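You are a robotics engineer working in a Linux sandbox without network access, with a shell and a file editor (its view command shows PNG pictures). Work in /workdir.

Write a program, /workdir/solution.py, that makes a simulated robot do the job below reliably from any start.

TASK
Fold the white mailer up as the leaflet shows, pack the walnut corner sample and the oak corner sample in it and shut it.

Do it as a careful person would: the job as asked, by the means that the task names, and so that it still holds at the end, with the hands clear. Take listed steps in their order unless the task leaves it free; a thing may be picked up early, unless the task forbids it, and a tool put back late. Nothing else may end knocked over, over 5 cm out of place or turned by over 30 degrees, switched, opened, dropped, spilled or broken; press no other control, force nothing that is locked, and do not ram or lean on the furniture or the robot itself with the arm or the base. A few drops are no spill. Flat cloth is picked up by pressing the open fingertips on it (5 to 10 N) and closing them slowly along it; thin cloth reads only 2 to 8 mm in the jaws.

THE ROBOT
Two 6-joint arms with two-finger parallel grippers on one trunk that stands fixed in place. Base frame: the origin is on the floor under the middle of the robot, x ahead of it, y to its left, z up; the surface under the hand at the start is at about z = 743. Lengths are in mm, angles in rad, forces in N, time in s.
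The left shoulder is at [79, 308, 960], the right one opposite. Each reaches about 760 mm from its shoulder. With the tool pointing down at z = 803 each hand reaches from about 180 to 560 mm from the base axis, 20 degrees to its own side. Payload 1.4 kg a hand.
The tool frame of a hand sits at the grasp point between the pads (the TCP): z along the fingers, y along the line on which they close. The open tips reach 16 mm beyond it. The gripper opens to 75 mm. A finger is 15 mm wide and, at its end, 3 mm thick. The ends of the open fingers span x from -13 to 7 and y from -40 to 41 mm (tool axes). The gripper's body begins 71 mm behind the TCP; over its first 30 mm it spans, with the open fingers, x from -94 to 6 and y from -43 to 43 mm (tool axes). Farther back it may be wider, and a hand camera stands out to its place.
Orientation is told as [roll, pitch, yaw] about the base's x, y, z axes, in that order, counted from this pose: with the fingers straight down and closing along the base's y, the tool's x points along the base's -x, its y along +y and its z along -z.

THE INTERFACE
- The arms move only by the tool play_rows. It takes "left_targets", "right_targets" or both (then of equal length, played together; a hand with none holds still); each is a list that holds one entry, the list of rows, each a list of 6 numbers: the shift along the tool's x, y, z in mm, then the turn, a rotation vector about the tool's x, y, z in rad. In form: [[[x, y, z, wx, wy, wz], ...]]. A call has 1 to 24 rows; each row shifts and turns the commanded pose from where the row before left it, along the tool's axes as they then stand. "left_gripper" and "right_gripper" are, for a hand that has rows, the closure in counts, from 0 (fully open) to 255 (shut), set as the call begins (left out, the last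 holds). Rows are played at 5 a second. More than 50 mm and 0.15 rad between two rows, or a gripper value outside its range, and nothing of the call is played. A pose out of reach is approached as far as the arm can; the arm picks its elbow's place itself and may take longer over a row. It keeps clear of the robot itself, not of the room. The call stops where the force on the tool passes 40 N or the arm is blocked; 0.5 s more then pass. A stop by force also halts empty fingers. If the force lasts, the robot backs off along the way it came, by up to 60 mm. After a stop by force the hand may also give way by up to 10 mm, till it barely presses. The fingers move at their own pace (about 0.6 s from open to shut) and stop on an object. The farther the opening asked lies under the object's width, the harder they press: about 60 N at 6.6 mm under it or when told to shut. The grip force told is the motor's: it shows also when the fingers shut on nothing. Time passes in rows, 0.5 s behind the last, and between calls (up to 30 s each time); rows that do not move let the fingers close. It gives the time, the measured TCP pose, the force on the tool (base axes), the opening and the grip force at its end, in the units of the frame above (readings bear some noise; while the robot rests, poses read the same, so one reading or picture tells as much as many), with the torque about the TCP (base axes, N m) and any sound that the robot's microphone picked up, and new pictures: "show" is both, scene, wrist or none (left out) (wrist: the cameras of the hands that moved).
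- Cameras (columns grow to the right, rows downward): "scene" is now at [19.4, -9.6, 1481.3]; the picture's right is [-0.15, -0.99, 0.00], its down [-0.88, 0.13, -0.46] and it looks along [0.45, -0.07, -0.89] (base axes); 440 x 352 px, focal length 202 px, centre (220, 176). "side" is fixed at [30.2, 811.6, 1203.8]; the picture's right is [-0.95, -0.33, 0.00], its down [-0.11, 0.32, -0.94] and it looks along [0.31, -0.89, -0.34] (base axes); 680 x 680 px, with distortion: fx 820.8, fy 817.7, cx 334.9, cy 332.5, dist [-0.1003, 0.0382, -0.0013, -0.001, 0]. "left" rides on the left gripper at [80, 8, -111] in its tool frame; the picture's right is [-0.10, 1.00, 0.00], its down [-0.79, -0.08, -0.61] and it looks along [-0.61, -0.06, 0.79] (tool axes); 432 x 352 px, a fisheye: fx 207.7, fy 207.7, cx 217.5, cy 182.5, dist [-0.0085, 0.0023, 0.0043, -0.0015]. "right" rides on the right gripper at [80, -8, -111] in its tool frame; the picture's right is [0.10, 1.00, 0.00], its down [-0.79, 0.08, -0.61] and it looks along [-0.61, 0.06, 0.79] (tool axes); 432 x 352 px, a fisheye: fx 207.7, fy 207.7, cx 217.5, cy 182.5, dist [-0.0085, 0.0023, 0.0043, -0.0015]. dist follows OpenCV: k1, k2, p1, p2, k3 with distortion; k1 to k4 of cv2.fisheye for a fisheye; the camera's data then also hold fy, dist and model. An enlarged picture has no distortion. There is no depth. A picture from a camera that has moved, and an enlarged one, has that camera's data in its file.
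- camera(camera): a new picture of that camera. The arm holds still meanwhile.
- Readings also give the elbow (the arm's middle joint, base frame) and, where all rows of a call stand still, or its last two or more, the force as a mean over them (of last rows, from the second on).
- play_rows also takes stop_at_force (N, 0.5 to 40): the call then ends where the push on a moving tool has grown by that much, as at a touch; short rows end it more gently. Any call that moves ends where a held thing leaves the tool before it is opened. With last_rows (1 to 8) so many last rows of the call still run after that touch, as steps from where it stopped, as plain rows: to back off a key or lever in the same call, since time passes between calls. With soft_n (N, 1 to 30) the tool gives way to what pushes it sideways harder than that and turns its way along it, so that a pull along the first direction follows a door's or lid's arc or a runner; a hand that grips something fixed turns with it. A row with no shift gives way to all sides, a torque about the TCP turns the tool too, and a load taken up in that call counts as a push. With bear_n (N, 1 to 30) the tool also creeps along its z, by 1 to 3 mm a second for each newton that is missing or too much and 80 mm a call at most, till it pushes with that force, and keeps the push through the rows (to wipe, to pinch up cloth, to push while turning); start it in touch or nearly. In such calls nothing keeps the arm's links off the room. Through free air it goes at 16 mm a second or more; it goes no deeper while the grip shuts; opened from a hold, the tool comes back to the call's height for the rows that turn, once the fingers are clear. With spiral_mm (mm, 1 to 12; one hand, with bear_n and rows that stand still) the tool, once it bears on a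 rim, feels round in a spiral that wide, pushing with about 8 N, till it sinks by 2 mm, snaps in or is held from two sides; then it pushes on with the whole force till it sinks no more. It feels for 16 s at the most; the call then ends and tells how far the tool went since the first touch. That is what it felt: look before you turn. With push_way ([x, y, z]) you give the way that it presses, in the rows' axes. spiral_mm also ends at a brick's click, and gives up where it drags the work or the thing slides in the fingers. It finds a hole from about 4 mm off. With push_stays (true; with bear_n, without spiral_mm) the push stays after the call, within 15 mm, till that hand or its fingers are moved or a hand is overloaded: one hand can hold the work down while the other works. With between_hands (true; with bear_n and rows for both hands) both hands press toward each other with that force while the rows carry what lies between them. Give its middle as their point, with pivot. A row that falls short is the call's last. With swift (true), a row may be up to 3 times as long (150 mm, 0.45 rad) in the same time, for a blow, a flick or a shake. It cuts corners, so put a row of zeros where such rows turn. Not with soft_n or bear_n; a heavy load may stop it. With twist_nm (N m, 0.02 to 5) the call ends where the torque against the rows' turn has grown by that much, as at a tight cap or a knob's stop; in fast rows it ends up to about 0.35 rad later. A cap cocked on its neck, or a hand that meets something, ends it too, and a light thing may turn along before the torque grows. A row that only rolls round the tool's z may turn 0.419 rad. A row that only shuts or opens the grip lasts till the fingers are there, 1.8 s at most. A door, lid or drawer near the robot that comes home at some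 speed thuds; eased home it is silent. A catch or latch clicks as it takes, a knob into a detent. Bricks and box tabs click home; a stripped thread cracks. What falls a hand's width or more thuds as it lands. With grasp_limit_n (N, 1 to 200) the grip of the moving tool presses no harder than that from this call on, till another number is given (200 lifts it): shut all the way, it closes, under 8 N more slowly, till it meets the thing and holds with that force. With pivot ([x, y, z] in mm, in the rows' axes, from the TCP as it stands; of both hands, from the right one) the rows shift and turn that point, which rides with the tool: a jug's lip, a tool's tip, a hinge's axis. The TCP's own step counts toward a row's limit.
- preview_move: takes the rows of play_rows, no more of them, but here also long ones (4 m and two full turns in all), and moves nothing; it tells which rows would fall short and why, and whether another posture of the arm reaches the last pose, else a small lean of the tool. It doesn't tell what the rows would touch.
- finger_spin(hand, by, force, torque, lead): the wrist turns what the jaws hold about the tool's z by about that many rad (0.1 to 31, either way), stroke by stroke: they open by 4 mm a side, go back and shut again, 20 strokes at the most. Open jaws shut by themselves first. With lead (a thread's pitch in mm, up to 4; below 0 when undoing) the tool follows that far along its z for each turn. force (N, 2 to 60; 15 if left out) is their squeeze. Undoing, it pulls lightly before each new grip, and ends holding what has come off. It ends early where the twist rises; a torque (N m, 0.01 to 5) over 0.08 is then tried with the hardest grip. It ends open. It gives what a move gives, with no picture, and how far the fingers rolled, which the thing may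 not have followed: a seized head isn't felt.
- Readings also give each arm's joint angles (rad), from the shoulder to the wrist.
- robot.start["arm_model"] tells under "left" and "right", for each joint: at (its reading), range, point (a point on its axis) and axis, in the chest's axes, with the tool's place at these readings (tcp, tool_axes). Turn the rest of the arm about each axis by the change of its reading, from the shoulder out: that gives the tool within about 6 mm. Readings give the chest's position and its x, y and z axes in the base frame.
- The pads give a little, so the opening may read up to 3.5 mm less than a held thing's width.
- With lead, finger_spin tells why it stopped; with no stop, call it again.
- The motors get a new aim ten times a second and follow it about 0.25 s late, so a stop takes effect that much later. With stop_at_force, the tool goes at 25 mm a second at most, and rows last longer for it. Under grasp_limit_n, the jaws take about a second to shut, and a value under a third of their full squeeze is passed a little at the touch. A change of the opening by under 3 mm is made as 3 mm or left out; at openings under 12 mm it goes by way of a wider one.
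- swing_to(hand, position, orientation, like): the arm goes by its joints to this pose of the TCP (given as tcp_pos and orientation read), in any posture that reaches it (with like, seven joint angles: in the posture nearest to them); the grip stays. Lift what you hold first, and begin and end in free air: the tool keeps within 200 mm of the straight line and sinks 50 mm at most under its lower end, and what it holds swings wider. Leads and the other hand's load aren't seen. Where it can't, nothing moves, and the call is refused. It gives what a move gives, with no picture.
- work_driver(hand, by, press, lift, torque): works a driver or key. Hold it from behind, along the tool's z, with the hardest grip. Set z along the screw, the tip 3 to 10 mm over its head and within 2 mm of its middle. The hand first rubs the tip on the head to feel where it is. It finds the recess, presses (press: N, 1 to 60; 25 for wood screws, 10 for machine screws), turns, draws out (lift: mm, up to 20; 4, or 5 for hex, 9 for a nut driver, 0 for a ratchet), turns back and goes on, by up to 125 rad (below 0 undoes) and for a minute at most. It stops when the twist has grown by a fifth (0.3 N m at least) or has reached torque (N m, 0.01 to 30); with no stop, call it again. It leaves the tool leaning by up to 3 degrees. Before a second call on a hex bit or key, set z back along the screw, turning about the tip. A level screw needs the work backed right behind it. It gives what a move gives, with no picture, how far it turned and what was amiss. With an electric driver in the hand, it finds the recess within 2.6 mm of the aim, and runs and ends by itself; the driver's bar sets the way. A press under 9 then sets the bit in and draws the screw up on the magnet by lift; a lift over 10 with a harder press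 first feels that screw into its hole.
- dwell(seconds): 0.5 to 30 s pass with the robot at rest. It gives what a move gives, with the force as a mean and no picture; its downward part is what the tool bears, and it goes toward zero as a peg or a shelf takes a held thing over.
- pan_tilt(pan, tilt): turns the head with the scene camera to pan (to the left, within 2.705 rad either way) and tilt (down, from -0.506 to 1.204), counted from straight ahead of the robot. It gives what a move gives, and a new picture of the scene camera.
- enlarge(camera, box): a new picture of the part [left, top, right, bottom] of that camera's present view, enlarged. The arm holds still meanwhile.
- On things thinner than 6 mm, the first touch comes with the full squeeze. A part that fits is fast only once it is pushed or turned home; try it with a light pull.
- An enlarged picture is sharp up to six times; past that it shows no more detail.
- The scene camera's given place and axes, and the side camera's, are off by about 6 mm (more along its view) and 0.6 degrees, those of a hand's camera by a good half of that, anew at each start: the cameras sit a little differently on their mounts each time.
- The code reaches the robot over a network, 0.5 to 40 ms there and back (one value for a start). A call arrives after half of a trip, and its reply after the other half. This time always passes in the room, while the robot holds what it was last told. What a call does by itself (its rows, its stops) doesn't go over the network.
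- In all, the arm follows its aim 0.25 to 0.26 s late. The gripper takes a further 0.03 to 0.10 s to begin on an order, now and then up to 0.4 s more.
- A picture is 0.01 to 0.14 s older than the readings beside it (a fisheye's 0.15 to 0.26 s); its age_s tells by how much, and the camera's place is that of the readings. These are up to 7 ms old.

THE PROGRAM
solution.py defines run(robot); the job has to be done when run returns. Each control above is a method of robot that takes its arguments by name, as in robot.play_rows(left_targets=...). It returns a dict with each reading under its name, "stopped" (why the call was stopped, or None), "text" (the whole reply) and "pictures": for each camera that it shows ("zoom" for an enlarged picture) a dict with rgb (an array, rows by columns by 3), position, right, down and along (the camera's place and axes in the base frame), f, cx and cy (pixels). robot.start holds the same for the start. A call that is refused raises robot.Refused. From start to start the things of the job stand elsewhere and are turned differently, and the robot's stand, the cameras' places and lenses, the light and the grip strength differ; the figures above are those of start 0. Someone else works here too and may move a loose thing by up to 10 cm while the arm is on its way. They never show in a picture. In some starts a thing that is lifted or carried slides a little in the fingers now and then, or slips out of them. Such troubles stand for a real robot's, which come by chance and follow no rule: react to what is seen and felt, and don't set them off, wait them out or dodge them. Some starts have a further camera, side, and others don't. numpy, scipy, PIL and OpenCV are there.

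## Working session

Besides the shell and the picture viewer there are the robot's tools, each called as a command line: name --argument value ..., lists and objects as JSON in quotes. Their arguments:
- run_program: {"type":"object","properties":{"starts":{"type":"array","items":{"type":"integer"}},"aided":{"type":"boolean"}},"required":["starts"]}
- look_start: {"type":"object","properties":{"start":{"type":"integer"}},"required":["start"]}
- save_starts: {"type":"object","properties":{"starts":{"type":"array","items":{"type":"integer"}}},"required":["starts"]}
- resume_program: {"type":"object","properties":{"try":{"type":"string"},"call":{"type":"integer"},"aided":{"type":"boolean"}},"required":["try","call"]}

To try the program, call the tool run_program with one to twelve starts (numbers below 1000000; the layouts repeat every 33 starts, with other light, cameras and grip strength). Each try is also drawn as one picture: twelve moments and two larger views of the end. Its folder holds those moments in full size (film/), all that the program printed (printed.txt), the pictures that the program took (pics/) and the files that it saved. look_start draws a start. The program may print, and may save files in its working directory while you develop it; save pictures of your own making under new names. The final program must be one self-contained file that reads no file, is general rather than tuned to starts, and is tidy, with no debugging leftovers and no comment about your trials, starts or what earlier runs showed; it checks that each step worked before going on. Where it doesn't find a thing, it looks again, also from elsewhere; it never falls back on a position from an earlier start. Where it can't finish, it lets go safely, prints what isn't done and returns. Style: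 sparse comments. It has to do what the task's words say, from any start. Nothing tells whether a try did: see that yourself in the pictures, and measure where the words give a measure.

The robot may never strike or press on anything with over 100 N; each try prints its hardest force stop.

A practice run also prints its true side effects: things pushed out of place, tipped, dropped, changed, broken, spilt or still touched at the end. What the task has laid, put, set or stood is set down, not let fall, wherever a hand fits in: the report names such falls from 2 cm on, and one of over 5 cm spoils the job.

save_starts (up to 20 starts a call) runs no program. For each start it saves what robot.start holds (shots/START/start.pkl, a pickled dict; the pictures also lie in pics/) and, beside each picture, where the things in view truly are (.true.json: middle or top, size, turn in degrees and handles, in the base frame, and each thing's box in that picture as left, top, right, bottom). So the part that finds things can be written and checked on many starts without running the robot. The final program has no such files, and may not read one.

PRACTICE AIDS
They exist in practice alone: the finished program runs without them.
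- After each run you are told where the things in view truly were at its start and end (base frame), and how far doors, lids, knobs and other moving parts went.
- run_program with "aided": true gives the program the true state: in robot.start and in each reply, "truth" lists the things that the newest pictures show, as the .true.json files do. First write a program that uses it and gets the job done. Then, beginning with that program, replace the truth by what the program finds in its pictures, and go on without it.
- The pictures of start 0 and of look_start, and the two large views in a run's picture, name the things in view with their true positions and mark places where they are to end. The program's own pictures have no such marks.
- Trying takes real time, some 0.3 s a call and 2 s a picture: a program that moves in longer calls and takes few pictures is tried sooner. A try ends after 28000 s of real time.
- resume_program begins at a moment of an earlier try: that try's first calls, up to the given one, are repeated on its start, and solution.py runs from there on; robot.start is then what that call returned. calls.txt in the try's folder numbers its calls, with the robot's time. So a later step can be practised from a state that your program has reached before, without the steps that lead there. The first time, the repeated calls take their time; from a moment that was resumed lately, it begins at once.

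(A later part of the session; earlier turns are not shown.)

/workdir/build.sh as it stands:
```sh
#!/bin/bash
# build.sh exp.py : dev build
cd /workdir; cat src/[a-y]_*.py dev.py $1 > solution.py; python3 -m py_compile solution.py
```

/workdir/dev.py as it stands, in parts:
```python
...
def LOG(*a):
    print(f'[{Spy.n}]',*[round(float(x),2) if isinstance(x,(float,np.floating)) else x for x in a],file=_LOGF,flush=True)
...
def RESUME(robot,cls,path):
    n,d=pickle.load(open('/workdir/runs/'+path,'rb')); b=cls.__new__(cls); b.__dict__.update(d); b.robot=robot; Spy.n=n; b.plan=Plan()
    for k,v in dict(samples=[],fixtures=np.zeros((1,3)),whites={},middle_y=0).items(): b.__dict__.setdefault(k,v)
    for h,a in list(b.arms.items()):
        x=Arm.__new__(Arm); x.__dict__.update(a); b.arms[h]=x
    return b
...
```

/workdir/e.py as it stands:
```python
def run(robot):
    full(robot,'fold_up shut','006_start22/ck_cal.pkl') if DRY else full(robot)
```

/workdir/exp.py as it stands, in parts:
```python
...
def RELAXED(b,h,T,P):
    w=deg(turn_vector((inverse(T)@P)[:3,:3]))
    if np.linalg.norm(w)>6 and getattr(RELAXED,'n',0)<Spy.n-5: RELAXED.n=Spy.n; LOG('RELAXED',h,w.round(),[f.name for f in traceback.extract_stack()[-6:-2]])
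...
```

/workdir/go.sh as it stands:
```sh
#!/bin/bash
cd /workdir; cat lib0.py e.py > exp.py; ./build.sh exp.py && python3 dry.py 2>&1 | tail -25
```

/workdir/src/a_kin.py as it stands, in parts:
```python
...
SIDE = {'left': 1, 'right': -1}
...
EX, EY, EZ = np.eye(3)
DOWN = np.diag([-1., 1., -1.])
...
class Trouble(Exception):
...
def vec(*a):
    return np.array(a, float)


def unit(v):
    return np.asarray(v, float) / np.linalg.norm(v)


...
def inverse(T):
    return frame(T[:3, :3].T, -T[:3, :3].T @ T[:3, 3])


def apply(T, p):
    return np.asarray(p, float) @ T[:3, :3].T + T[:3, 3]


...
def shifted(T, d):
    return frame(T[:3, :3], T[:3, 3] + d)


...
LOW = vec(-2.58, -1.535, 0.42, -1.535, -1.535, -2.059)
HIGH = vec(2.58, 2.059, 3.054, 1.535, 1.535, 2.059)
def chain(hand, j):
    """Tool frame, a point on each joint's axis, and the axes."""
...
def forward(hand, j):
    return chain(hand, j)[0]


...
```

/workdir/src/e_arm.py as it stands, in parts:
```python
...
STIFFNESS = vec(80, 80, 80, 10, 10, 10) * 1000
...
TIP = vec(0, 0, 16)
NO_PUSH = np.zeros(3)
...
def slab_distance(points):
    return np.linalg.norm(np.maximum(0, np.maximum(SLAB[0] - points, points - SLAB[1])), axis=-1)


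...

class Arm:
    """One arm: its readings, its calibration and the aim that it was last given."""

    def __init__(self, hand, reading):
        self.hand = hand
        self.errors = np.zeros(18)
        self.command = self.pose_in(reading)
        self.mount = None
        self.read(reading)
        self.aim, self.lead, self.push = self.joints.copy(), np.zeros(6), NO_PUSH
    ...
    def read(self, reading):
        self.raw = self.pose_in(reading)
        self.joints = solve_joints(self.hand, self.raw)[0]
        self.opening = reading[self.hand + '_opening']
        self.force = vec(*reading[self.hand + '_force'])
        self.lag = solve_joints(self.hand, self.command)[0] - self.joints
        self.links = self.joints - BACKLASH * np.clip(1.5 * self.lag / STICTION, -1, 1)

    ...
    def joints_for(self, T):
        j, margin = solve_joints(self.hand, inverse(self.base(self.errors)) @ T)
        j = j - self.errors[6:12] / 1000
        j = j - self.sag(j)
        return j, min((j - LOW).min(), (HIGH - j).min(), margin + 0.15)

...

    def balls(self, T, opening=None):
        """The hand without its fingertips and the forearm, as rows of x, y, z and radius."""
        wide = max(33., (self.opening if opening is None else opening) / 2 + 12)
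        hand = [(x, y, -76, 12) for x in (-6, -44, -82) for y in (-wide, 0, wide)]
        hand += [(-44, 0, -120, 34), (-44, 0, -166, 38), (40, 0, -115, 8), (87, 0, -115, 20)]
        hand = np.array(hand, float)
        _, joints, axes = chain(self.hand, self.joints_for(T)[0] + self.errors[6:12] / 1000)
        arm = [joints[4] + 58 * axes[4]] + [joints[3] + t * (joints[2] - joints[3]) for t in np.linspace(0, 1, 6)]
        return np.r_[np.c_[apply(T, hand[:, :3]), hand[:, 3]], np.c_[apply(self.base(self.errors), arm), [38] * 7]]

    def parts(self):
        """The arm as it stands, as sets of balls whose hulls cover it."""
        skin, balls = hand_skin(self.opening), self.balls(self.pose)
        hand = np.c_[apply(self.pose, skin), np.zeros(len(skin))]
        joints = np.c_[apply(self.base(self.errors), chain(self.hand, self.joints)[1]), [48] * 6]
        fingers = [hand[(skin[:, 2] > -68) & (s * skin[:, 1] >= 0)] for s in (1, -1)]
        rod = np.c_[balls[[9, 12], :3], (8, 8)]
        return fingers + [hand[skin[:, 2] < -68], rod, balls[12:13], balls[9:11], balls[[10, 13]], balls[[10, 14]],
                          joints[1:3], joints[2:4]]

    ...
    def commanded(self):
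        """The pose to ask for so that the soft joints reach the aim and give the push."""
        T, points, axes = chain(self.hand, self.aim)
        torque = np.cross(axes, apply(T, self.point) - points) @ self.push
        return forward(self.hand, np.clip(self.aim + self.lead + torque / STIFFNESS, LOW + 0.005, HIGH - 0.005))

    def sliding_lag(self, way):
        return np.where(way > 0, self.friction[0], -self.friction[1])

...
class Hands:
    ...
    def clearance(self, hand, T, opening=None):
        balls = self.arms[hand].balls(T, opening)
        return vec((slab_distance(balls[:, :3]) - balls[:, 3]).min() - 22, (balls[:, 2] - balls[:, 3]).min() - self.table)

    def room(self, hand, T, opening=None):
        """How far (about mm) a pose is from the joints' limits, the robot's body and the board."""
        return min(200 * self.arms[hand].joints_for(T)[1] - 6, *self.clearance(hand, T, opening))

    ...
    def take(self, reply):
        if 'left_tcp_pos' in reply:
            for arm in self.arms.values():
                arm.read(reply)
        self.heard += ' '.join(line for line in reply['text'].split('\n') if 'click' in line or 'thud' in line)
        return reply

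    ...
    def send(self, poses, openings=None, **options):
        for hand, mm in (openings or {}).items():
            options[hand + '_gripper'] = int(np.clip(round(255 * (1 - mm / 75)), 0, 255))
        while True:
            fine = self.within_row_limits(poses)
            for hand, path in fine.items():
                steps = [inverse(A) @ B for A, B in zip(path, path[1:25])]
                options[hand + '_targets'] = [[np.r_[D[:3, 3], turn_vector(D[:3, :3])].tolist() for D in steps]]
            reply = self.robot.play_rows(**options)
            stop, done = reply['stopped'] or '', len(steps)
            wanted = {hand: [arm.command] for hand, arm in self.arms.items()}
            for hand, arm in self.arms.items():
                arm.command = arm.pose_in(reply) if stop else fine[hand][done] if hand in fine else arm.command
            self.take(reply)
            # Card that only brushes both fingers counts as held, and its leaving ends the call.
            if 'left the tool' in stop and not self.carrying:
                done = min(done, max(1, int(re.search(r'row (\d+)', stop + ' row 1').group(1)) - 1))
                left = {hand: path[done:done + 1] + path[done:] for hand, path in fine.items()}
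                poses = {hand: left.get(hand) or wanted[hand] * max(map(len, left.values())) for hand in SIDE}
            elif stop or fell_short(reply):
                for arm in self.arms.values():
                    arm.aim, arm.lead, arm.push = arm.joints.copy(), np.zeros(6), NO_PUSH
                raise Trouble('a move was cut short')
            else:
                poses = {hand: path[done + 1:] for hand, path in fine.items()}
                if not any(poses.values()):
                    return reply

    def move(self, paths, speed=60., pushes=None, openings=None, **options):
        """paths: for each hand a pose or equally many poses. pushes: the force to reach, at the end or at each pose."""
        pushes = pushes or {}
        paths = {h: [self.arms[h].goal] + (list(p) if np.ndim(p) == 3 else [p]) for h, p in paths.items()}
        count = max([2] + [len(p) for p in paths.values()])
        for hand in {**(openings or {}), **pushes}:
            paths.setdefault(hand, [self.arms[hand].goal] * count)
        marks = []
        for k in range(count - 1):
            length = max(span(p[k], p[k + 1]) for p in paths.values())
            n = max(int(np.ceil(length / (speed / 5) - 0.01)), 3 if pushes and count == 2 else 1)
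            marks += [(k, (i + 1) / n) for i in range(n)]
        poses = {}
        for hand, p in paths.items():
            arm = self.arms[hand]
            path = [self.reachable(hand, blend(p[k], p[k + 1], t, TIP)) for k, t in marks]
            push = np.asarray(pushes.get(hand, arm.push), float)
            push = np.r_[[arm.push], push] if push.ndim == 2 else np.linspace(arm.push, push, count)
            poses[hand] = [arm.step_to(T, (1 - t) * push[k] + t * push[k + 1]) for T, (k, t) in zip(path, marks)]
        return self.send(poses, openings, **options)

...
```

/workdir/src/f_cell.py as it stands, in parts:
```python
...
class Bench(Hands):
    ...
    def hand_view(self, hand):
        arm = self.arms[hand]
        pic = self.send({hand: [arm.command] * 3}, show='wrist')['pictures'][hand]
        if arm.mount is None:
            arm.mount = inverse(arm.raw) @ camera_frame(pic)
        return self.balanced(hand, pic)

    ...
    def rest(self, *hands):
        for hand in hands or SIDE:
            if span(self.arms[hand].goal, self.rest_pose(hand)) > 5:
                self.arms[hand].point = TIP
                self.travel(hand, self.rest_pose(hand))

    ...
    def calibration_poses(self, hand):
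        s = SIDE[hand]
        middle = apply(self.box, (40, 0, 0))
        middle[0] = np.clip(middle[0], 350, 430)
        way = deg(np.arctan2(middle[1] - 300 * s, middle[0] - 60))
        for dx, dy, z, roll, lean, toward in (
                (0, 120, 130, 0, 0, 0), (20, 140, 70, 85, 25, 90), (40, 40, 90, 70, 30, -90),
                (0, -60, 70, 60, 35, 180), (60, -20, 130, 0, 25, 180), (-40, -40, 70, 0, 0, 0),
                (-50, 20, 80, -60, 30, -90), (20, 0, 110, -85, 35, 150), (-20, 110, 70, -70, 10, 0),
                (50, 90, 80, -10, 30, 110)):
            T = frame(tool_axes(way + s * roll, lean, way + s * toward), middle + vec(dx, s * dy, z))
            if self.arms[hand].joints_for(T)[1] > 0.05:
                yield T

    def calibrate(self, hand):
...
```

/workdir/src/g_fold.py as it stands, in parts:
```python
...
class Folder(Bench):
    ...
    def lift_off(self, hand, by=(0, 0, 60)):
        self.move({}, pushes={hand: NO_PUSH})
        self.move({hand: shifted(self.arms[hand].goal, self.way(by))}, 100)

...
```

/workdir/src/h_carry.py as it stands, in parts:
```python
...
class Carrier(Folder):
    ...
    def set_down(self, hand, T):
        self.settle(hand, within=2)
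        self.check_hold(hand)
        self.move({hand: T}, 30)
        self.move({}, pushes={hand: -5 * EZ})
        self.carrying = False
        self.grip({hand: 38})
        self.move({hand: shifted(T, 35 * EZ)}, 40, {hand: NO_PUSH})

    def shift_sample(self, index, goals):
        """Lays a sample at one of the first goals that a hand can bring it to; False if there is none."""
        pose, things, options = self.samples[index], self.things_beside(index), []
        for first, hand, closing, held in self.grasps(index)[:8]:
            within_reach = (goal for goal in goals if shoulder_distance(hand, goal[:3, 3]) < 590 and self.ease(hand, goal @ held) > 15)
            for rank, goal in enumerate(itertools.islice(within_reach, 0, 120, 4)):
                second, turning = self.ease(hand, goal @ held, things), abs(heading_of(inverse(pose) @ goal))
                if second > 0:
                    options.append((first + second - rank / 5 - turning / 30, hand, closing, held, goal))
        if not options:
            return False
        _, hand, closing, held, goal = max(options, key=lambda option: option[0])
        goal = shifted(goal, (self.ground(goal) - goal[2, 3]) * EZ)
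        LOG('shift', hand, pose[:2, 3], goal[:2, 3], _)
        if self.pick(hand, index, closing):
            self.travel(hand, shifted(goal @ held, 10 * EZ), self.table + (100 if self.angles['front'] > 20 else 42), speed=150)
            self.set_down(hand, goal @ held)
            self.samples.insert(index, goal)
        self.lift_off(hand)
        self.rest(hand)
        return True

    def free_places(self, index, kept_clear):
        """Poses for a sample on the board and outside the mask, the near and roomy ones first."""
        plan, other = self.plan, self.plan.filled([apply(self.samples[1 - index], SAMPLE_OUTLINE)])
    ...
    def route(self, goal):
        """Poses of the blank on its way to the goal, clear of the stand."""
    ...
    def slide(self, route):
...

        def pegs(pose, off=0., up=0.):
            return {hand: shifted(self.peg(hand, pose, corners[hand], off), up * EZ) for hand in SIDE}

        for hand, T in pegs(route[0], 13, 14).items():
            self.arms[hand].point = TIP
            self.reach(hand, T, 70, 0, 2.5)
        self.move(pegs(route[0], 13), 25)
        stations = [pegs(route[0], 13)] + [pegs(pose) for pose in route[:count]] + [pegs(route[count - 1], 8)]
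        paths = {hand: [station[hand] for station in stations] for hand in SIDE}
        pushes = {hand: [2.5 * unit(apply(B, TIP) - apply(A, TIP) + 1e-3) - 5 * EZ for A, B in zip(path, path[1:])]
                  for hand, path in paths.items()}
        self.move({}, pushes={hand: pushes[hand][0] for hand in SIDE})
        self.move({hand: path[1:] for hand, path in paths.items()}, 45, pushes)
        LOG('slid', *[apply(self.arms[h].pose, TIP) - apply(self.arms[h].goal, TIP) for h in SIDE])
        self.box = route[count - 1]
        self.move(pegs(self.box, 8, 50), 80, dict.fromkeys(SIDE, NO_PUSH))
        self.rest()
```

```bash
cd /workdir && python3 - <<'E'
p='src/e_arm.py'; s=open(p).read()
old=s[s.index("    def balls(self, T, opening=None):"):s.index("    def parts(self):")]
s=s.replace(old,'''    def balls(self, T, opening=None):
        base, j = self.base(self.errors), self.joints_for(T)[0] + self.errors[6:12] / 1000
        balls = arm_balls(self.hand, inverse(base) @ T, j, self.opening if opening is None else opening)
        return np.c_[apply(base, balls[:, :3]), balls[:, 3]]

    def body_gap(self, j, opening=None):
        """The room that is left before the robot's guard stops the arm short of its body."""
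        balls = arm_balls(self.hand, forward(self.hand, j), j, self.opening if opening is None else opening)
        return (slab_distance(balls[:, :3]) - balls[:, 3]).min() - 22

''')
s=s.replace('''class Arm:
''','''def arm_balls(hand, T, j, opening):
    """The hand without its fingertips and the forearm, as rows of x, y, z and radius."""
    wide = max(33., opening / 2 + 12)
    palm = [(x, y, -76, 12) for x in (-6, -44, -82) for y in (-wide, 0, wide)]
    balls = np.array(palm + [(-44, 0, -120, 34), (-44, 0, -166, 38), (40, 0, -115, 8), (87, 0, -115, 20)])
    _, joints, axes = chain(hand, j)
    arm = [joints[4] + 58 * axes[4]] + [joints[3] + t * (joints[2] - joints[3]) for t in np.linspace(0, 1, 6)]
    return np.r_[np.c_[apply(T, balls[:, :3]), balls[:, 3]], np.c_[arm, [38] * 7]]


class Arm:
''',1)
old=s[s.index("        torque = np.cross(axes, apply(T, self.point) - points) @ self.push"):s.index("    def sliding_lag")]
s=s.replace(old,'''        give = np.cross(axes, apply(T, self.point) - points) / STIFFNESS[:, None]
        for slant in (0, 0.05, 0.1, 0.15, 0.2):
            push = self.push + slant * max(0, -self.push[2]) * EX
            j = np.clip(self.aim + self.lead + give @ push, LOW + 0.005, HIGH - 0.005)
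            if self.push[2] > -2 or self.body_gap(j) > -3:
                break
        return forward(self.hand, j)

''')
old=s[s.index("        balls = self.arms[hand].balls(T, opening)\n        return vec((slab"):s.index("    def room(self")]
s=s.replace(old,'''        arm = self.arms[hand]
        balls = arm.balls(T, opening)
        return vec(arm.body_gap(arm.joints_for(T)[0], opening), (balls[:, 2] - balls[:, 3]).min() - self.table)

''')
s=s.replace('''    def move(self, paths''','''    def renew_command(self, hand):
        """A row that fell short leaves the command unknown; a swing on the spot sets it anew."""
        arm = self.arms[hand]
        angles = Rotation.from_matrix(arm.command[:3, :3] @ DOWN).as_euler('xyz')
        try:
            self.take(self.robot.swing_to(hand=hand, position=arm.command[:3, 3].tolist(), orientation=angles.tolist()))
            self.astray.discard(hand)
        except self.robot.Refused as e:
            LOG('REFUSED', e)

    def move(self, paths''',1)
s=s.replace("""                raise Trouble('a move was cut short')""","""                self.astray = set() if stop else self.astray | set(fine)
                raise Trouble('a move was cut short')""")
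s=s.replace("""        self.carrying = False
        self.table""","""        self.carrying = False
        self.astray = set()
        self.table""")
open(p,'w').write(s)

p='src/i_job.py'; s=open(p).read()
s=s.replace("""            self.lift_off(hand)
        self.rest()

    def tune""","""            self.lift_off(hand)
            if hand in self.astray:
                self.renew_command(hand)
        self.rest()

    def tune""")
open(p,'w').write(s)

p='src/f_cell.py'; s=open(p).read()
s=s.replace("""            if self.arms[hand].joints_for(T)[1] > 0.05:
                yield T
""","""            nearer = (shifted(T, d * unit(vec(330, 200 * s, T[2, 3]) - T[:3, 3])) for d in range(0, 200, 10))
            yield from itertools.islice((P for P in nearer if self.room(hand, P, 0) > 8), 1)
""")
open(p,'w').write(s)

p='src/h_carry.py'; s=open(p).read()
old=s[s.index("        stations = [pegs(route[0], 13)]"):]
s=s.replace(old,'''        stations = [pegs(route[0], 13)] + [pegs(pose) for pose in route[:count]]
        paths = {hand: [station[hand] for station in stations] for hand in SIDE}
        pushes = {hand: [2.5 * unit(apply(B, TIP) - apply(A, TIP) + 1e-3) - 4 * EZ for A, B in zip(path, path[1:])]
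                  for hand, path in paths.items()}
        self.move({}, pushes={hand: pushes[hand][0] for hand in SIDE})
        self.move({hand: path[1:] for hand, path in paths.items()}, 45, pushes)
        for _ in range(3):
            LOG('slid', *[apply(self.arms[h].pose, TIP) - apply(self.arms[h].goal, TIP) for h in SIDE])
            self.move({}, pushes={hand: arm.push + (apply(arm.goal, TIP) - apply(arm.pose, TIP)) * (0.1, 0.1, 0) + EZ / 2
                                  for hand, arm in self.arms.items()})
        self.box = route[count - 1]
        self.move(pegs(self.box, 6, 2), 30, dict.fromkeys(SIDE, NO_PUSH))
        self.move(pegs(self.box, 8, 50), 80)
        self.rest()


''')
open(p,'w').write(s)
p='dev.py'; s=open(p).read()
s=s.replace("dict(samples=[],","dict(astray=set(),samples=[],")
open(p,'w').write(s)
E
cat t2.py; python3 t2.py 096_start0 096_start1 096_start2 2>&1 | tail -30
```

```text
exec(open('off.py').read())
import sys
D=[d for r in sys.argv[1:] for d in pickle.load(open(glob.glob(f'runs/{r}*')[0]+'/lags.pkl','rb'))]
for h in SIDE:
    rows=[d for d in D if d[1]==h and not d[6].any() and 'travel' in d[2] and 'grip' not in d[2]]
    for j in range(6):
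        A=[];y=[]
        for n,_,st,aim,way,lag,push,lead,q in rows:
            T,P,ax=chain(h,q); lever=np.sum(np.cross(apply(T,(-44,0,-110))-P,-EZ)*ax,1)
            if way[j]: A.append((way[j],lever[j]/100,1)); y.append(lag[j]*1000)
        A=np.array(A);y=np.array(y); x=least_squares(lambda x:np.r_[A@x-y,.05*x],np.zeros(3),loss='soft_l1',f_scale=2).x
        print(h,j,len(y),'fric,grav/100mm,const',x,'res %.1f'%np.median(np.abs(A@x-y)),'lever',A[:,1].min().round(2),A[:,1].max().round(2))
left 0 56 fric,grav/100mm,const [5.4 0.  0.3] res 2.4 lever 0.0 0.0
left 1 63 fric,grav/100mm,const [28.6 -7.3 28. ] res 5.8 lever 2.13 5.48
left 2 65 fric,grav/100mm,const [ 20.8   5.5 -17.7] res 5.5 lever 1.56 3.22
left 3 63 fric,grav/100mm,const [24.5 -5.4  4.8] res 8.0 lever -0.29 0.79
left 4 48 fric,grav/100mm,const [ 19.6 -40.    0.8] res 5.7 lever -0.29 0.29
left 5 55 fric,grav/100mm,const [23.1  0.   3. ] res 5.2 lever -0.0 0.0
right 0 40 fric,grav/100mm,const [ 6.7  0.  -2.8] res 2.8 lever 0.0 0.0
right 1 46 fric,grav/100mm,const [24.9 -2.1  2.4] res 5.4 lever 2.17 5.15
right 2 49 fric,grav/100mm,const [ 19.5   5.1 -12.8] res 4.7 lever 1.75 3.03
right 3 48 fric,grav/100mm,const [ 22.1 -11.6  -1.5] res 5.6 lever -0.35 0.66
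right 4 37 fric,grav/100mm,const [ 17.  -36.3   1.6] res 2.8 lever -0.25 0.3
right 5 38 fric,grav/100mm,const [23.5  0.  -5.8] res 6.5 lever -0.0 0.0
```

```bash
cd /workdir && ./go.sh; cat > sum.sh <<'E'
#!/bin/bash
# sum.sh RUN : compact logs
cd /workdir; for D in runs/$1_*; do echo "== $D"; grep -vE "${X:-sample \[|\] cal |RELAXED}" $D/log.txt | sed -E 's/ +/ /g; s/\[ /[/g' | cut -c1-${W:-170} | tail -${N:-25}; done
E
chmod +x sum.sh
```

```text
CROWDED left 803.9591544375661 ['lock_right', 'press', 'reach']
CROWDED left 274.64086318866885 ['back_lid', 'press', 'reach']
CROWDED right 604.3869126568478 ['back_lid', 'press', 'reach']
dry ok
```

run_program --starts '[0,1,2,3]' --aided true

```text
start 0: the program ran to its end; ended at 692 s after 476 calls; force stops 0; side effects: none; picture: runs/097_start0/film.png
truly, at the start (base frame, mm): white mailer middle [316.0, -66.0, 754.0], turned -81.0 degrees; walnut corner sample middle [552.0, 163.0, 762.0], turned -167.0 degrees; white mailer inside top [320.0, -66.0, 755.0], turned -81.0 degrees; oak corner sample middle [503.0, -417.0, 762.0], turned 8.0 degrees; white mailer right outer wall middle [338.0, -205.0, 754.0], turned to 0.0 degrees (shut 90.0, open 0.0); white mailer right wall top middle [343.0, -239.0, 754.0], turned to -0.0 degrees (shut 90.0, open 0.0); white mailer right inner wall middle [348.0, -273.0, 754.0], turned to -0.0 degrees (shut 90.0, open 0.0); white mailer right front ear middle [241.0, -214.0, 754.0], turned to -0.0 degrees (shut 90.0, open 0.0); white mailer right back ear middle [433.0, -185.0, 754.0], turned to 0.0 degrees (shut 90.0, open 0.0); packing work board middle [445.0, -148.0, 748.0], turned -81.0 degrees; white mailer front wall middle [220.0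, -81.0, 754.0], turned to 0.0 degrees (shut 90.0, open 0.0); white mailer back wall middle [413.0, -51.0, 754.0], turned to 0.0 degrees (shut 90.0, open 0.0); shirt mount middle [265.0, 592.0, 751.0], turned -84.0 degrees; white mailer right lid wing middle [529.0, -156.0, 754.0], turned to 0.0 degrees (shut 90.0, open 0.0); white mailer lid middle [509.0, -37.0, 754.0], turned to -0.0 degrees (shut 90.0, open 0.0); white mailer left inner wall middle [285.0, 140.0, 754.0], turned to -0.0 degrees (shut 90.0, open 0.0)
truly, at the end (base frame, mm): white mailer middle [371.0, -15.0, 754.0], turned -92.0 degrees; walnut corner sample middle [541.0, 335.0, 762.0], turned -150.0 degrees; white mailer inside top [375.0, -15.0, 755.0], turned -92.0 degrees; oak corner sample middle [463.0, -476.0, 762.0], turned 2.0 degrees; white mailer left inner wall middle [375.0, 103.0, 821.0], turned to 61.9 degrees (shut 90.0, open 0.0); white mailer left wall top middle [376.0, 132.0, 806.0], turned to 45.5 degrees (shut 90.0, open 0.0); white mailer left front ear middle [333.0, 96.0, 788.0], turned to 80.4 degrees (shut 90.0, open 0.0); white mailer left outer wall middle [375.0, 113.0, 779.0], turned to 51.2 degrees (shut 90.0, open 0.0); white mailer right front ear middle [324.0, -127.0, 788.0], turned to 74.1 degrees (shut 90.0, open 0.0); white mailer front wall middle [300.0, -13.0, 785.0], turned to 81.4 degrees (shut 90.0, open 0.0); white mailer right outer wall middle [366.0, -155.0, 754.0], turned to 0.6 degrees (shut 90.0, open 0.0); white mailer left back ear middle [472.0, 116.0, 754.0], turned to 0.0 degrees (shut 90.0, open 0.0); packing work board middle [445.0, -148.0, 748.0], turned -81.0 degrees; white mailer right wall top middle [365.0, -190.0, 755.0], turned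 to 0.8 degrees (shut 90.0, open 0.0); white mailer right back ear middle [463.0, -153.0, 754.0], turned to 1.3 degrees (shut 90.0, open 0.0); white mailer back wall middle [469.0, -19.0, 754.0], turned to 0.0 degrees (shut 90.0, open 0.0)
truly, parts that move: white mailer right outer wall turns from 90 (shut) to 0 (open) degrees: 0 at the start, -0.1 to 0.9 on the way, 0.6 at the end; white mailer right wall top turns from 90 (shut) to 0 (open) degrees: -0 at the start, -0 to 7.5 on the way, 0.8 at the end; white mailer right inner wall turns from 90 (shut) to 0 (open) degrees: -0 at the start, -0 to 38.7 on the way, 13.5 at the end; white mailer right front ear turns from 90 (shut) to 0 (open) degrees: -0 at the start, -4.7 to 123.1 on the way, 74.1 at the end; white mailer right back ear turns from 90 (shut) to 0 (open) degrees: 0 at the start, 0 to 13 on the way, 1.3 at the end; white mailer front wall turns from 90 (shut) to 0 (open) degrees: 0 at the start, 0 to 137.1 on the way, 81.4 at the end; white mailer back wall turns from 90 (shut) to 0 (open) degrees: 0 at the start, 0 to 13.2 on the way, 0 at the end; white mailer right lid wing turns from 90 (shut) to 0 (open) degrees: 0 at the start, 0 to 0.2 on the way, 0.2 at the end

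start 1: the program ran to its end; ended at 143 s after 80 calls; force stops 0; side effects: none; picture: runs/097_start1/film.png
truly, at the start (base frame, mm): white mailer middle [389.0, 83.0, 760.0], turned -73.0 degrees; walnut corner sample middle [482.0, 456.0, 768.0], turned 146.0 degrees; white mailer inside top [393.0, 84.0, 761.0], turned -73.0 degrees; oak corner sample middle [506.0, -196.0, 768.0], turned 76.0 degrees; shirt mount middle [212.0, 703.0, 757.0], turned -76.0 degrees; white mailer left inner wall middle [329.0, 283.0, 760.0], turned to -0.0 degrees (shut 90.0, open 0.0); white mailer left wall top middle [339.0, 250.0, 760.0], turned to -0.0 degrees (shut 90.0, open 0.0); white mailer left outer wall middle [349.0, 217.0, 760.0], turned to 0.0 degrees (shut 90.0, open 0.0); white mailer left front ear middle [258.0, 184.0, 760.0], turned to -0.0 degrees (shut 90.0, open 0.0); white mailer left back ear middle [443.0, 239.0, 760.0], turned to 0.0 degrees (shut 90.0, open 0.0); white mailer right inner wall middle [449.0, -118.0, 760.0], turned to -0.0 degrees (shut 90.0, open 0.0); white mailer right front ear middle [335.0, -74.0, 760.0], turned to -0.0 degrees (shut 90.0, open 0.0); white mailer right wall top middle [439.0, -85.0, 760.0], turned to -0.0 degrees (shut 90.0, open 0.0)
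truly, at the end (base frame, mm): white mailer middle [389.0, 83.0, 760.0], turned -73.0 degrees; walnut corner sample middle [482.0, 456.0, 768.0], turned 146.0 degrees; white mailer inside top [393.0, 84.0, 761.0], turned -73.0 degrees; oak corner sample middle [506.0, -196.0, 768.0], turned 76.0 degrees; shirt mount middle [212.0, 703.0, 757.0], turned -76.0 degrees; white mailer left inner wall middle [329.0, 283.0, 760.0], turned to -0.0 degrees (shut 90.0, open 0.0); white mailer left wall top middle [339.0, 250.0, 760.0], turned to -0.0 degrees (shut 90.0, open 0.0); white mailer right front ear middle [335.0, -74.0, 760.0], turned to -0.0 degrees (shut 90.0, open 0.0); white mailer left outer wall middle [349.0, 217.0, 760.0], turned to 0.0 degrees (shut 90.0, open 0.0); white mailer right inner wall middle [449.0, -118.0, 760.0], turned to -0.0 degrees (shut 90.0, open 0.0); white mailer left front ear middle [258.0, 184.0, 760.0], turned to -0.0 degrees (shut 90.0, open 0.0); white mailer left back ear middle [443.0, 239.0, 760.0], turned to 0.0 degrees (shut 90.0, open 0.0); white mailer right wall top middle [439.0, -85.0, 760.0], turned to -0.0 degrees (shut 90.0, open 0.0); white mailer right outer wall middle [429.0, -52.0, 760.0], turned to 0.0 degrees (shut 90.0, open 0.0); white mailer left lid wing middle [542.0, 254.0, 760.0], turned to 0.0 degrees (shut 90.0, open 0.0)
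truly, parts that move: white mailer left inner wall turns from 90 (shut) to 0 (open) degrees: -0 at the start, -0 to -0 on the way, -0 at the end; white mailer left wall top turns from 90 (shut) to 0 (open) degrees: -0 at the start, -0 to -0 on the way, -0 at the end; white mailer left outer wall turns from 90 (shut) to 0 (open) degrees: 0 at the start, 0 to 0 on the way, 0 at the end; white mailer left front ear turns from 90 (shut) to 0 (open) degrees: -0 at the start, -0 to -0 on the way, -0 at the end; white mailer left back ear turns from 90 (shut) to 0 (open) degrees: 0 at the start, 0 to 0 on the way, 0 at the end; white mailer right inner wall turns from 90 (shut) to 0 (open) degrees: -0 at the start, -0 to -0 on the way, -0 at the end; white mailer right front ear turns from 90 (shut) to 0 (open) degrees: -0 at the start, -0 to -0 on the way, -0 at the end; white mailer right wall top turns from 90 (shut) to 0 (open) degrees: -0 at the start, -0 to -0 on the way, -0 at the end

start 2: the program ran to its end; ended at 751 s after 515 calls; force stops 0; side effects: sample mailer left inner is still touched; picture: runs/097_start2/film.png
truly, at the start (base frame, mm): white mailer middle [434.0, -111.0, 746.0], turned -101.0 degrees; walnut corner sample middle [643.0, 77.0, 755.0], turned 129.0 degrees; white mailer inside top [438.0, -112.0, 748.0], turned -101.0 degrees; oak corner sample middle [422.0, -443.0, 755.0], turned -79.0 degrees; white mailer right front ear middle [313.0, -224.0, 746.0], turned to -0.0 degrees (shut 90.0, open 0.0); white mailer right outer wall middle [406.0, -248.0, 746.0], turned to 0.0 degrees (shut 90.0, open 0.0); white mailer right wall top middle [399.0, -282.0, 746.0], turned to -0.0 degrees (shut 90.0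, open 0.0); white mailer right inner wall middle [393.0, -316.0, 746.0], turned to -0.0 degrees (shut 90.0, open 0.0); white mailer front wall middle [338.0, -91.0, 746.0], turned to 0.0 degrees (shut 90.0, open 0.0); white mailer right back ear middle [502.0, -262.0, 746.0], turned to 0.0 degrees (shut 90.0, open 0.0); shirt mount middle [490.0, 530.0, 744.0], turned -98.0 degrees; packing work board middle [527.0, -232.0, 740.0], turned -101.0 degrees; white mailer back wall middle [530.0, -130.0, 746.0], turned to 0.0 degrees (shut 90.0, open 0.0); white mailer left front ear middle [366.0, 41.0, 746.0], turned to -0.0 degrees (shut 90.0, open 0.0); white mailer right lid wing middle [602.0, -268.0, 746.0], turned to 0.0 degrees (shut 90.0, open 0.0); white mailer left outer wall middle [462.0, 26.0, 746.0], turned to 0.0 degrees (shut 90.0, open 0.0)
truly, at the end (base frame, mm): white mailer middle [453.0, -65.0, 746.0], turned -96.0 degrees; walnut corner sample middle [259.0, -355.0, 755.0], turned 119.0 degrees; white mailer inside top [457.0, -66.0, 748.0], turned -96.0 degrees; oak corner sample middle [422.0, -443.0, 755.0], turned -79.0 degrees; white mailer left inner wall middle [469.0, 86.0, 813.0], turned to 19.3 degrees (shut 90.0, open 0.0); white mailer left wall top middle [470.0, 97.0, 781.0], turned to 61.0 degrees (shut 90.0, open 0.0); white mailer left front ear middle [422.0, 52.0, 781.0], turned to 73.0 degrees (shut 90.0, open 0.0); white mailer front wall middle [382.0, -58.0, 777.0], turned to 79.9 degrees (shut 90.0, open 0.0); white mailer left outer wall middle [468.0, 70.0, 762.0], turned to 29.6 degrees (shut 90.0, open 0.0); white mailer left back ear middle [510.0, 45.0, 781.0], turned to 69.8 degrees (shut 90.0, open 0.0); white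 mailer lid middle [547.0, -75.0, 871.0], turned to -4.2 degrees (shut 90.0, open 0.0); white mailer left lid wing middle [537.0, 30.0, 878.0], turned to 75.2 degrees (shut 90.0, open 0.0); white mailer back wall middle [525.0, -73.0, 777.0], turned to 79.4 degrees (shut 90.0, open 0.0); white mailer right front ear middle [399.0, -173.0, 781.0], turned to 75.0 degrees (shut 90.0, open 0.0); white mailer right back ear middle [485.0, -181.0, 781.0], turned to 76.8 degrees (shut 90.0, open 0.0); white mailer right lid wing middle [535.0, -195.0, 873.0], turned to 1.1 degrees (shut 90.0, open 0.0)
truly, parts that move: white mailer right front ear turns from 90 (shut) to 0 (open) degrees: -0 at the start, -0.6 to 135.7 on the way, 75 at the end; white mailer right outer wall turns from 90 (shut) to 0 (open) degrees: 0 at the start, -0.1 to 4.1 on the way, 0.4 at the end; white mailer right wall top turns from 90 (shut) to 0 (open) degrees: -0 at the start, -0.5 to 1.3 on the way, 0.9 at the end; white mailer right inner wall turns from 90 (shut) to 0 (open) degrees: -0 at the start, -0 to 42.6 on the way, 15.6 at the end; white mailer front wall turns from 90 (shut) to 0 (open) degrees: 0 at the start, 0 to 134.4 on the way, 79.9 at the end; white mailer right back ear turns from 90 (shut) to 0 (open) degrees: 0 at the start, -8 to 134.7 on the way, 76.8 at the end; white mailer back wall turns from 90 (shut) to 0 (open) degrees: 0 at the start, 0 to 92 on the way, 79.4 at the end; white mailer left front ear turns from 90 (shut) to 0 (open) degrees: -0 at the start, -0.6 to 115.7 on the way, 73 at the end

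start 3: the program ran to its end; ended at 753 s after 474 calls; force stops 0; side effects: sample mailer is still touched; picture: runs/097_start3/film.png
truly, at the start (base frame, mm): white mailer middle [444.0, -123.0, 746.0], turned -95.0 degrees; walnut corner sample middle [709.0, 222.0, 754.0], turned -22.0 degrees; white mailer inside top [448.0, -124.0, 747.0], turned -95.0 degrees; oak corner sample middle [451.0, -505.0, 754.0], turned -139.0 degrees; white mailer right front ear middle [336.0, -249.0, 746.0], turned to -0.0 degrees (shut 90.0, open 0.0); white mailer front wall middle [347.0, -115.0, 746.0], turned to 0.0 degrees (shut 90.0, open 0.0); white mailer right outer wall middle [431.0, -263.0, 746.0], turned to 0.0 degrees (shut 90.0, open 0.0); white mailer right wall top middle [428.0, -298.0, 746.0], turned to -0.0 degrees (shut 90.0, open 0.0); white mailer right inner wall middle [425.0, -332.0, 746.0], turned to -0.0 degrees (shut 90.0, open 0.0); white mailer right back ear middle [528.0, -266.0, 746.0], turned to 0.0 degrees (shut 90.0, open 0.0); white mailer back wall middle [542.0, -132.0, 746.0], turned to 0.0 degrees (shut 90.0, open 0.0); packing work board middle [550.0, -233.0, 740.0], turned -95.0 degrees; white mailer left front ear middle [360.0, 20.0, 746.0], turned to -0.0 degrees (shut 90.0, open 0.0); shirt mount middle [562.0, 532.0, 743.0], turned -101.0 degrees; white mailer left outer wall middle [457.0, 16.0, 746.0], turned to 0.0 degrees (shut 90.0, open 0.0); white mailer left wall top middle [460.0, 51.0, 746.0], turned to -0.0 degrees (shut 90.0, open 0.0)
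truly, at the end (base frame, mm): white mailer middle [415.0, -7.0, 746.0], turned -95.0 degrees; walnut corner sample middle [309.0, -420.0, 754.0], turned 0.0 degrees; white mailer inside top [419.0, -8.0, 747.0], turned -95.0 degrees; oak corner sample middle [451.0, -505.0, 754.0], turned -139.0 degrees; white mailer right front ear middle [325.0, -134.0, 774.0], turned to -1.2 degrees (shut 90.0, open 0.0); white mailer right outer wall middle [401.0, -147.0, 746.0], turned to 0.3 degrees (shut 90.0, open 0.0); white mailer right wall top middle [398.0, -181.0, 746.0], turned to 0.5 degrees (shut 90.0, open 0.0); white mailer front wall middle [339.0, 0.0, 776.0], turned to 71.5 degrees (shut 90.0, open 0.0); white mailer left back ear middle [524.0, 118.0, 746.0], turned to 0.0 degrees (shut 90.0, open 0.0); white mailer right inner wall middle [395.0, -214.0, 755.0], turned to 14.8 degrees (shut 90.0, open 0.0); white mailer right back ear middle [498.0, -151.0, 746.0], turned to 0.3 degrees (shut 90.0, open 0.0); white mailer left outer wall middle [428.0, 132.0, 746.0], turned to 0.1 degrees (shut 90.0, open 0.0); white mailer left wall top middle [431.0, 167.0, 746.0], turned to -0.5 degrees (shut 90.0, open 0.0); white mailer left inner wall middle [435.0, 200.0, 754.0], turned to 15.4 degrees (shut 90.0, open 0.0); white mailer left lid wing middle [621.0, 94.0, 746.0], turned to 0.0 degrees (shut 90.0, open 0.0); white mailer left front ear middle [377.0, 109.0, 784.0], turned to 75.3 degrees (shut 90.0, open 0.0)
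truly, parts that move: white mailer right front ear turns from 90 (shut) to 0 (open) degrees: -0 at the start, -1.3 to -0 on the way, -1.2 at the end; white mailer front wall turns from 90 (shut) to 0 (open) degrees: 0 at the start, 0 to 134.9 on the way, 71.5 at the end; white mailer right outer wall turns from 90 (shut) to 0 (open) degrees: 0 at the start, -0.1 to 0.3 on the way, 0.3 at the end; white mailer right wall top turns from 90 (shut) to 0 (open) degrees: -0 at the start, -0 to 6.6 on the way, 0.5 at the end; white mailer right inner wall turns from 90 (shut) to 0 (open) degrees: -0 at the start, -0 to 39.9 on the way, 14.8 at the end; white mailer right back ear turns from 90 (shut) to 0 (open) degrees: 0 at the start, 0 to 6.2 on the way, 0.3 at the end; white mailer back wall turns from 90 (shut) to 0 (open) degrees: 0 at the start, -0.4 to 0.1 on the way, -0 at the end; white mailer left front ear turns from 90 (shut) to 0 (open) degrees: -0 at the start, -1.3 to 118.5 on the way, 75.3 at the end
```

```bash
cd /workdir; N=32 ./sum.sh 097
```

```text
== runs/097_start0
[393] raised [-16.9 111.6 54.1] to [-15. 111.2 54. ] op 0.0 (372,-13,-2) t0 front=72 Lfe=90 Linner=14 Louter=90 Ltop=1 Rfe=74 Rtop=1
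[398] look moved(0,-0,-0) t0 Lbe=0 Lfe=70
[407] on [-0.3 -132.9 64.3] to [-0. -133.7 62. ] op 74.6 (372,-13,-2) t0 front=73 Lfe=70 Linner=14 Louter=41 Ltop=1 Rfe=75 Rinner=13 Rtop=1
[409] 62 [9. -119.3 58.3] to [-0. -112. 62.7] op 62.3 (372,-13,-2) t0 front=82 Lfe=76 Linner=14 Louter=38 Ltop=1 Rfe=92 Rinner=13 Rtop=1
[411] 50 [12.7 -113.4 51.7] to [-0. -105. 58.7] op 49.9 (372,-13,-2) t0 front=90 Lfe=86 Linner=14 Louter=38 Ltop=1 Rfe=98 Rinner=13 Rtop=1
[413] 40 [10.2 -104.8 48.3] to [-0. -98. 55.3] op 39.6 (371,-13,-2) t0 front=92 Lfe=88 Linner=14 Louter=38 Ltop=1 Rfe=105 Rinner=13 Rtop=1
[415] 32 [7.4 -97.7 45.7] to [-0. -92. 52.7] op 31.7 (371,-13,-2) t0 front=92 Lfe=88 Linner=14 Louter=38 Ltop=1 Rfe=110 Rtop=1
[417] 30 [5.3 -91.6 45.5] to [-0. -86. 52.] op 31.7 (371,-13,-2) t0 front=92 Lfe=88 Linner=14 Louter=38 Ltop=1 Rfe=117 Rtop=1
[420] look moved(-1,0,-0) t0 Rfe=117 back=0 Louter=38 Lfe=88
[422] 35.0 [-4. -3. 4.] [-12.2 151.5 25.9] lean 75 0.0 37.8 1.2 14.1 (371,-13,-2) t
[424] 44.17 [0. 3. 3.] [-15.8 146.8 32.6] lean 78 0.0 45.0 1.2 14.1 (371,-13,-2) t
[426] 53.33 [3. 2. -5.] [-15.2 141.1 42.5] lean 78 0.0 56.7 1.2 14.1 (371,-13,-2) t
[428] 62.5 [4. 4. -6.] [-15.4 133.9 47. ] lean 78 0.0 65.3 1.2 14.1 (371,-13,-2) t
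[430] 71.67 [3. 3. -7.] [-15.8 127. 49.9] lean 78 0.0 73.1 1.2 14.1 (371,-13,-2) t
[432] 80.83 [4. 2. -6.] [-15.5 119.7 52.2] lean 78 0.0 81.1 1.2 14.1 (371,-13,-2) t
[434] 90.0 [1. 6. 2.] [-15.5 111. 54.6] lean 78 0.0 90.0 1.2 14.1 (371,-13,-2) t
[435] raised [-15.5 111. 54.6] to [-15. 111.2 54. ] op 0.0 (371,-13,-2) t0 front=92 Lfe=90 Linner=14 Louter=90 Ltop=1 Rfe=118 Rtop=1
[439] [3, 18, 17, 36] 51 0.0 [-16.8 107. 58.8] to [-15. 106.4 61.1] op 50.2 (371,-13,-2) t0 front=92 Lfe=90 Linner=18 Louter=90 Ltop=4 Rfe=118 Rtop=1
[441] [15, 30, 17, 34] 51 0.0 [-15.9 103.1 59.3] to [-15. 102.6 58.4] op 50.2 (371,-13,-2) t0 front=92 Lfe=90 Linner=28 Louter=90 Ltop=12 Rfe=118 Rtop=1
[443] [35, 38, 17, 30] 50 1.5 [-15.5 99.3 54.3] to [-15. 99.1 52.5] op 50.4 (371,-13,-2) t0 front=92 Lfe=90 Linner=33 Louter=90 Ltop=30 Rfe=118 Rtop=1
[445] [60, 40, 16, 26] 46 2.3 [-14.5 98.3 46.1] to [-15. 98. 45.6] op 45.1 (371,-13,-2) t0 front=92 Lfe=90 Linner=35 Louter=90 Ltop=58 Rfe=118 Rtop=1
[447] [80, 35, 15, 23] 43 7.6 [-14.7 98.5 43.9] to [-15. 98.5 41.2] op 43.3 (371,-13,-2) t0 front=92 Lfe=90 Linner=36 Louter=90 Ltop=62 Rfe=118 Rtop=1
[449] [95, 28, 15, 22] 40 6.0 [-15.2 99.2 39.1] to [-15. 98.9 38.9] op 41.4 (371,-13,-2) t0 front=91 Lfe=90 Linner=49 Louter=90 Ltop=70 Rfe=118 Rtop=1
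[451] [95, 40, 28, 24] 35 2.9 [-15.2 95.1 37.5] to [-15. 95.2 33.9] op 35.6 (371,-13,-2) t0 front=91 Lfe=90 Linner=61 Louter=90 Ltop=70 Rfe=118 Rtop=1
[453] [92, 58, 50, 14] 35 2.3 [-13.9 92.1 20.6] to [-15. 92.5 17.2] op 35.6 (371,-13,-2) t0 front=91 Lfe=90 Linner=79 Louter=90 Ltop=70 Rfe=118 Rtop=1
[454] STOPPED stopped in row 2 (left hand): the held thing left the tool; the comman [0.7, -0.7, 0.0] [1.3, -0.2, 0.9]
[457] squeezed [5. -5. -2.] [-14.1 104.6 14.3] lean -3 8.8 90.4 63.5 116.3 (371,-15,-2) t
[459] tilted [-8. 18. 15.] [-15.4 104.9 15.7] lean -10 12.8 90.5 65.7 114.2 (371,-15,-2) t
[462] open [3. -5. -2.] [-17.7 105.2 20.8] lean -0 44.9 89.8 63.9 108.0 (371,-15,-2) t
[469] [1. 0. 26.] [-8.4 100.9 57. ] lean 7 0.0 87.5 76.8 68.3 (371,-15,-2) t
[476] look moved(-0,-2,-0) t0 Rfe=74 front=81 Linner=62 Louter=51 Ltop=46 Lfe=80
[476] GAVE UP could not lock the left side
== runs/097_start1
[10] blank [381.8 68.2 768.7] 15.95 0.78 290
[59] blank [381.8 68.2 768.8] 15.95 0.91 290
[80] GAVE UP the right hand's camera does not show the mailer
== runs/097_start2
[443] on [-1.5 -117.4 65.1] to [-0. -118.2 62.9] op 74.9 (429,1,-4) t0 front=72 Lbe=70 Lfe=73 Linner=16 Louter=42 Ltop=1 Rbe=74 Rfe=75 Rinner=16 Rtop=1
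[445] 62 [-1.2 -116.4 62.2] to [-0. -112. 62.7] op 61.1 (429,1,-4) t0 front=75 Lbe=70 Lfe=73 Linner=16 Louter=41 Ltop=1 Rbe=75 Rfe=77 Rinner=16 Rtop=1
[447] 50 [-1. -106.8 60.1] to [-0. -105. 58.7] op 49.7 (429,1,-4) t0 back=76 front=79 Lbe=70 Lfe=73 Linner=16 Louter=38 Ltop=1 Rbe=88 Rfe=90 Rtop=1
[449] 40 [-0.7 -97.5 57.1] to [-0. -98. 55.3] op 39.3 (429,1,-4) t0 back=81 front=82 Lbe=74 Lfe=76 Linner=16 Louter=36 Ltop=1 Rbe=98 Rfe=100 Rtop=1
[451] 32 [-0.3 -90.9 54.1] to [0. -92. 52.7] op 32.0 (429,1,-4) t0 back=84 front=85 Lbe=77 Lfe=78 Linner=16 Louter=34 Ltop=1 Rbe=106 Rfe=106
[453] 30 [-0.2 -86.3 52.5] to [0. -86. 52.] op 28.9 (429,1,-4) t0 back=86 front=86 Lbe=80 Lfe=80 Linner=16 Louter=34 Ltop=1 lid=-1 Rbe=111 Rfe=110
[456] look moved(-0,-0,0) t0 Rfe=114 Rbe=116 Lfe=82 Louter=33 Lbe=82
[458] 35.0 [-4. -1. 3.] [-15.7 151.5 23.8] lean 75 0.0 32.9 1.1 16.5 (429,1,-4) t0 
[460] 44.17 [1. 0. -2.] [-18.9 144.5 30.2] lean 78 0.0 44.3 1.0 16.5 (429,1,-4) t0 
[462] 53.33 [4. 2. -5.] [-20.4 138.9 37.2] lean 78 0.0 54.4 1.0 16.5 (429,1,-4) t0 
[464] 62.5 [4. 4. -7.] [-21.2 132.9 42.4] lean 78 0.0 63.2 0.1 14.9 (429,1,-4) t0 
[466] 71.67 [4. 6. -6.] [-21.2 127.8 44.5] lean 78 0.0 69.1 -4.3 7.1 (429,1,-4) t0 
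[468] 80.83 [3. 7. -7.] [-21.3 121.8 46.5] lean 78 0.0 75.9 -7.4 -4.5 (429,0,-4) t0 
[470] 90.0 [3. 7. -6.] [-20.9 116.1 47.8] lean 78 0.0 81.8 -9.7 -16.4 (430,0,-4) t0 
[471] raised [-20.9 116.1 47.8] to [-15. 111.2 54. ] op 0.0 (430,0,-4) t0 back=91 front=92 Lbe=89 Lfe=89 Linner=-16 Louter=82 Ltop=-10 lid=-1 Rbe=126 Rfe=124
[475] [3, 18, 17, 36] 51 0.1 [-16.5 117. 52.8] to [-15. 106.4 61.1] op 50.7 (430,0,-4) t3 back=92 front=92 Lbe=89 Lfe=89 Linner=-21 Louter=83 Ltop=-9 Rbe=129 Rfe=126 Rout
[477] [15, 30, 17, 34] 51 0.1 [-13.3 114.9 56.1] to [-15. 102.6 58.4] op 50.7 (431,-2,-5) t4 back=92 front=92 Lbe=90 Lfe=90 Linner=-28 Louter=85 Ltop=-13 Rbe=129 Rfe=127 
[479] [35, 38, 17, 30] 50 0.0 [-12.2 113.6 38.1] to [-15. 99.1 52.5] op 50.4 (431,-10,-5) t0 back=92 front=92 Lbe=90 Lfe=90 Linner=-15 Louter=87 Ltop=-27 lid=-3 Rbe=129 R
[481] [60, 40, 16, 26] 46 0.1 [-12.6 115.2 22.9] to [-15. 98. 45.6] op 46.3 (431,-10,-5) t0 back=92 front=92 Lbe=90 Lfe=90 Linner=-19 Louter=88 Ltop=-26 lid=-2 Rbe=129 Rf
[483] [80, 35, 15, 23] 43 0.0 [-12.1 115.9 16.5] to [-15. 98.5 41.2] op 41.9 (431,-10,-5) t0 back=92 front=92 Lbe=90 Lfe=90 Linner=-15 Louter=85 Ltop=-20 lid=-2 Rbe=129 R
[485] [95, 28, 15, 22] 40 0.0 [-12.2 116.6 14.3] to [-15. 98.9 38.9] op 39.3 (431,-10,-5) t0 back=92 front=92 Lbe=90 Lfe=90 Linner=-13 Louter=84 Ltop=-17 lid=-2 Rbe=130 R
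[487] [95, 40, 28, 24] 35 0.1 [-34.7 119.7 8.9] to [-15. 95.2 33.9] op 34.6 (425,-13,-2) t1 back=92 front=92 Lbe=89 Lfe=89 Linner=-12 Louter=82 Ltop=-14 lid=-2 Rbe=133 Rf
[489] [92, 58, 50, 14] 35 0.1 [-19.3 121.9 10.2] to [-15. 92.5 17.2] op 34.3 (428,-18,-3) t0 back=89 front=92 Lbe=90 Lfe=90 Linner=-4 Louter=90 Ltop=8 lid=-9 Rbe=133 Rfe=
[492] squeezed [4. -2. 0.] [-15.9 134.4 14.3] lean -9 0.0 90.3 7.1 5.4 (428,-18,-3) t
[493] TEXT the left forearm leant on something, up to 13 N
[494] tilted [-6. 15. 7.] [-22. 143.8 9.8] lean -19 0.0 90.4 13.4 6.6 (428,-18,-3) t
[495] TEXT the left forearm leant on something, up to 12 N
[496] TEXT the left forearm leant on something, up to 6 N
[497] open [7. 2. -6.] [-20.7 144.9 9.1] lean -8 43.9 90.4 6.8 -2.9 (428,-18,-3) t
[508] [4. 4. 5.] [-31. 150.9 24.9] lean -5 0.0 13.6 87.9 37.5 (426,-19,-3) t
[515] look moved(28,-64,-2) t0 Rfe=75 front=80 Rbe=77 back=79 Lfe=73 Louter=30 Linner=19 Ltop=61 Lbe=70 Lwing=75 lid=-4
[515] GAVE UP could not lock the left side
== runs/097_start3
[276] pried [54.4 -119.3 -3.9] to [62.2 -120.1 -1.2] op 37.1 (424,-3,0) t0 Linner=16 Rfe=-1 Rinner=15
[280] look moved(-1,-1,0) t0
[280] STAGE raise the back wall
[299] pry [2.2 2.9 -2.5] 56.0 11.3
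[300] STOPPED stopped in row 7 (right hand): the held thing left the tool; the comma [-0.1, 0.4, 0.1] [0.6, 0.7, 2.3]
[302] pried [55.9 -115.7 -5. ] to [65. -117.9 -1.8] op 34.6 (425,-4,1) t0 Rbe=5 Rfe=-1 Rinner=15 Rwing=1
[306] look moved(-11,-3,-2) t0
[306] STAGE raise the back wall
[323] pry [-0.7 1.3 -2.9] 61.6 8.9
[325] pried [49.4 -118.3 -3.8] to [61.5 -118.5 -1.6] op 34.6 (412,-7,-2) t0 Rfe=-1 Rinner=15 Rwing=1
[329] look moved(-1,-1,0) t0
[329] STAGE raise the back wall
[344] pry [-0.5 -1.2 -3. ] 62.6 12.5
[346] pried [58.4 -121.3 -0.8] to [61.5 -121.3 -1.7] op 59.8 (412,-8,-2) t0 Rfe=-1 Rinner=15 Rwing=1
[351] look moved(3,-1,-3) t0 back=-0
[359] back peak [66.1 82.4 98. ] to [73.2 84. 105.3] op 0.0 (415,-8,-5) t0 front=72 Linner=16 Rfe=-1 Rinner=15
[370] look moved(0,0,-0) t0
[373] back peak [-28.2 86.8 47.5] to [-19.3 84. 61.5] op 0.0 (415,-8,-5) t0 front=72 Lfe=-1 Linner=16 Rfe=-1 Rinner=15
[381] look moved(-0,1,0) t0
[381] STAGE turn the left ears in
[391] look moved(0,0,0) t0 back=-0
[408] look moved(0,0,-0) t0 Lbe=0
[408] STAGE turn the left ears in
[421] look moved(-1,-1,0) t0
[430] look moved(0,0,-0) t0 Lbe=0
[430] STAGE turn the left ears in
[443] look moved(-0,0,0) t0
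[452] look moved(0,0,-0) t0 Lbe=0
[452] STAGE turn the left ears in
[465] look moved(0,0,-0) t0
[474] look moved(0,0,0) t0 Lbe=0
[474] GAVE UP could not turn the left ears in
```

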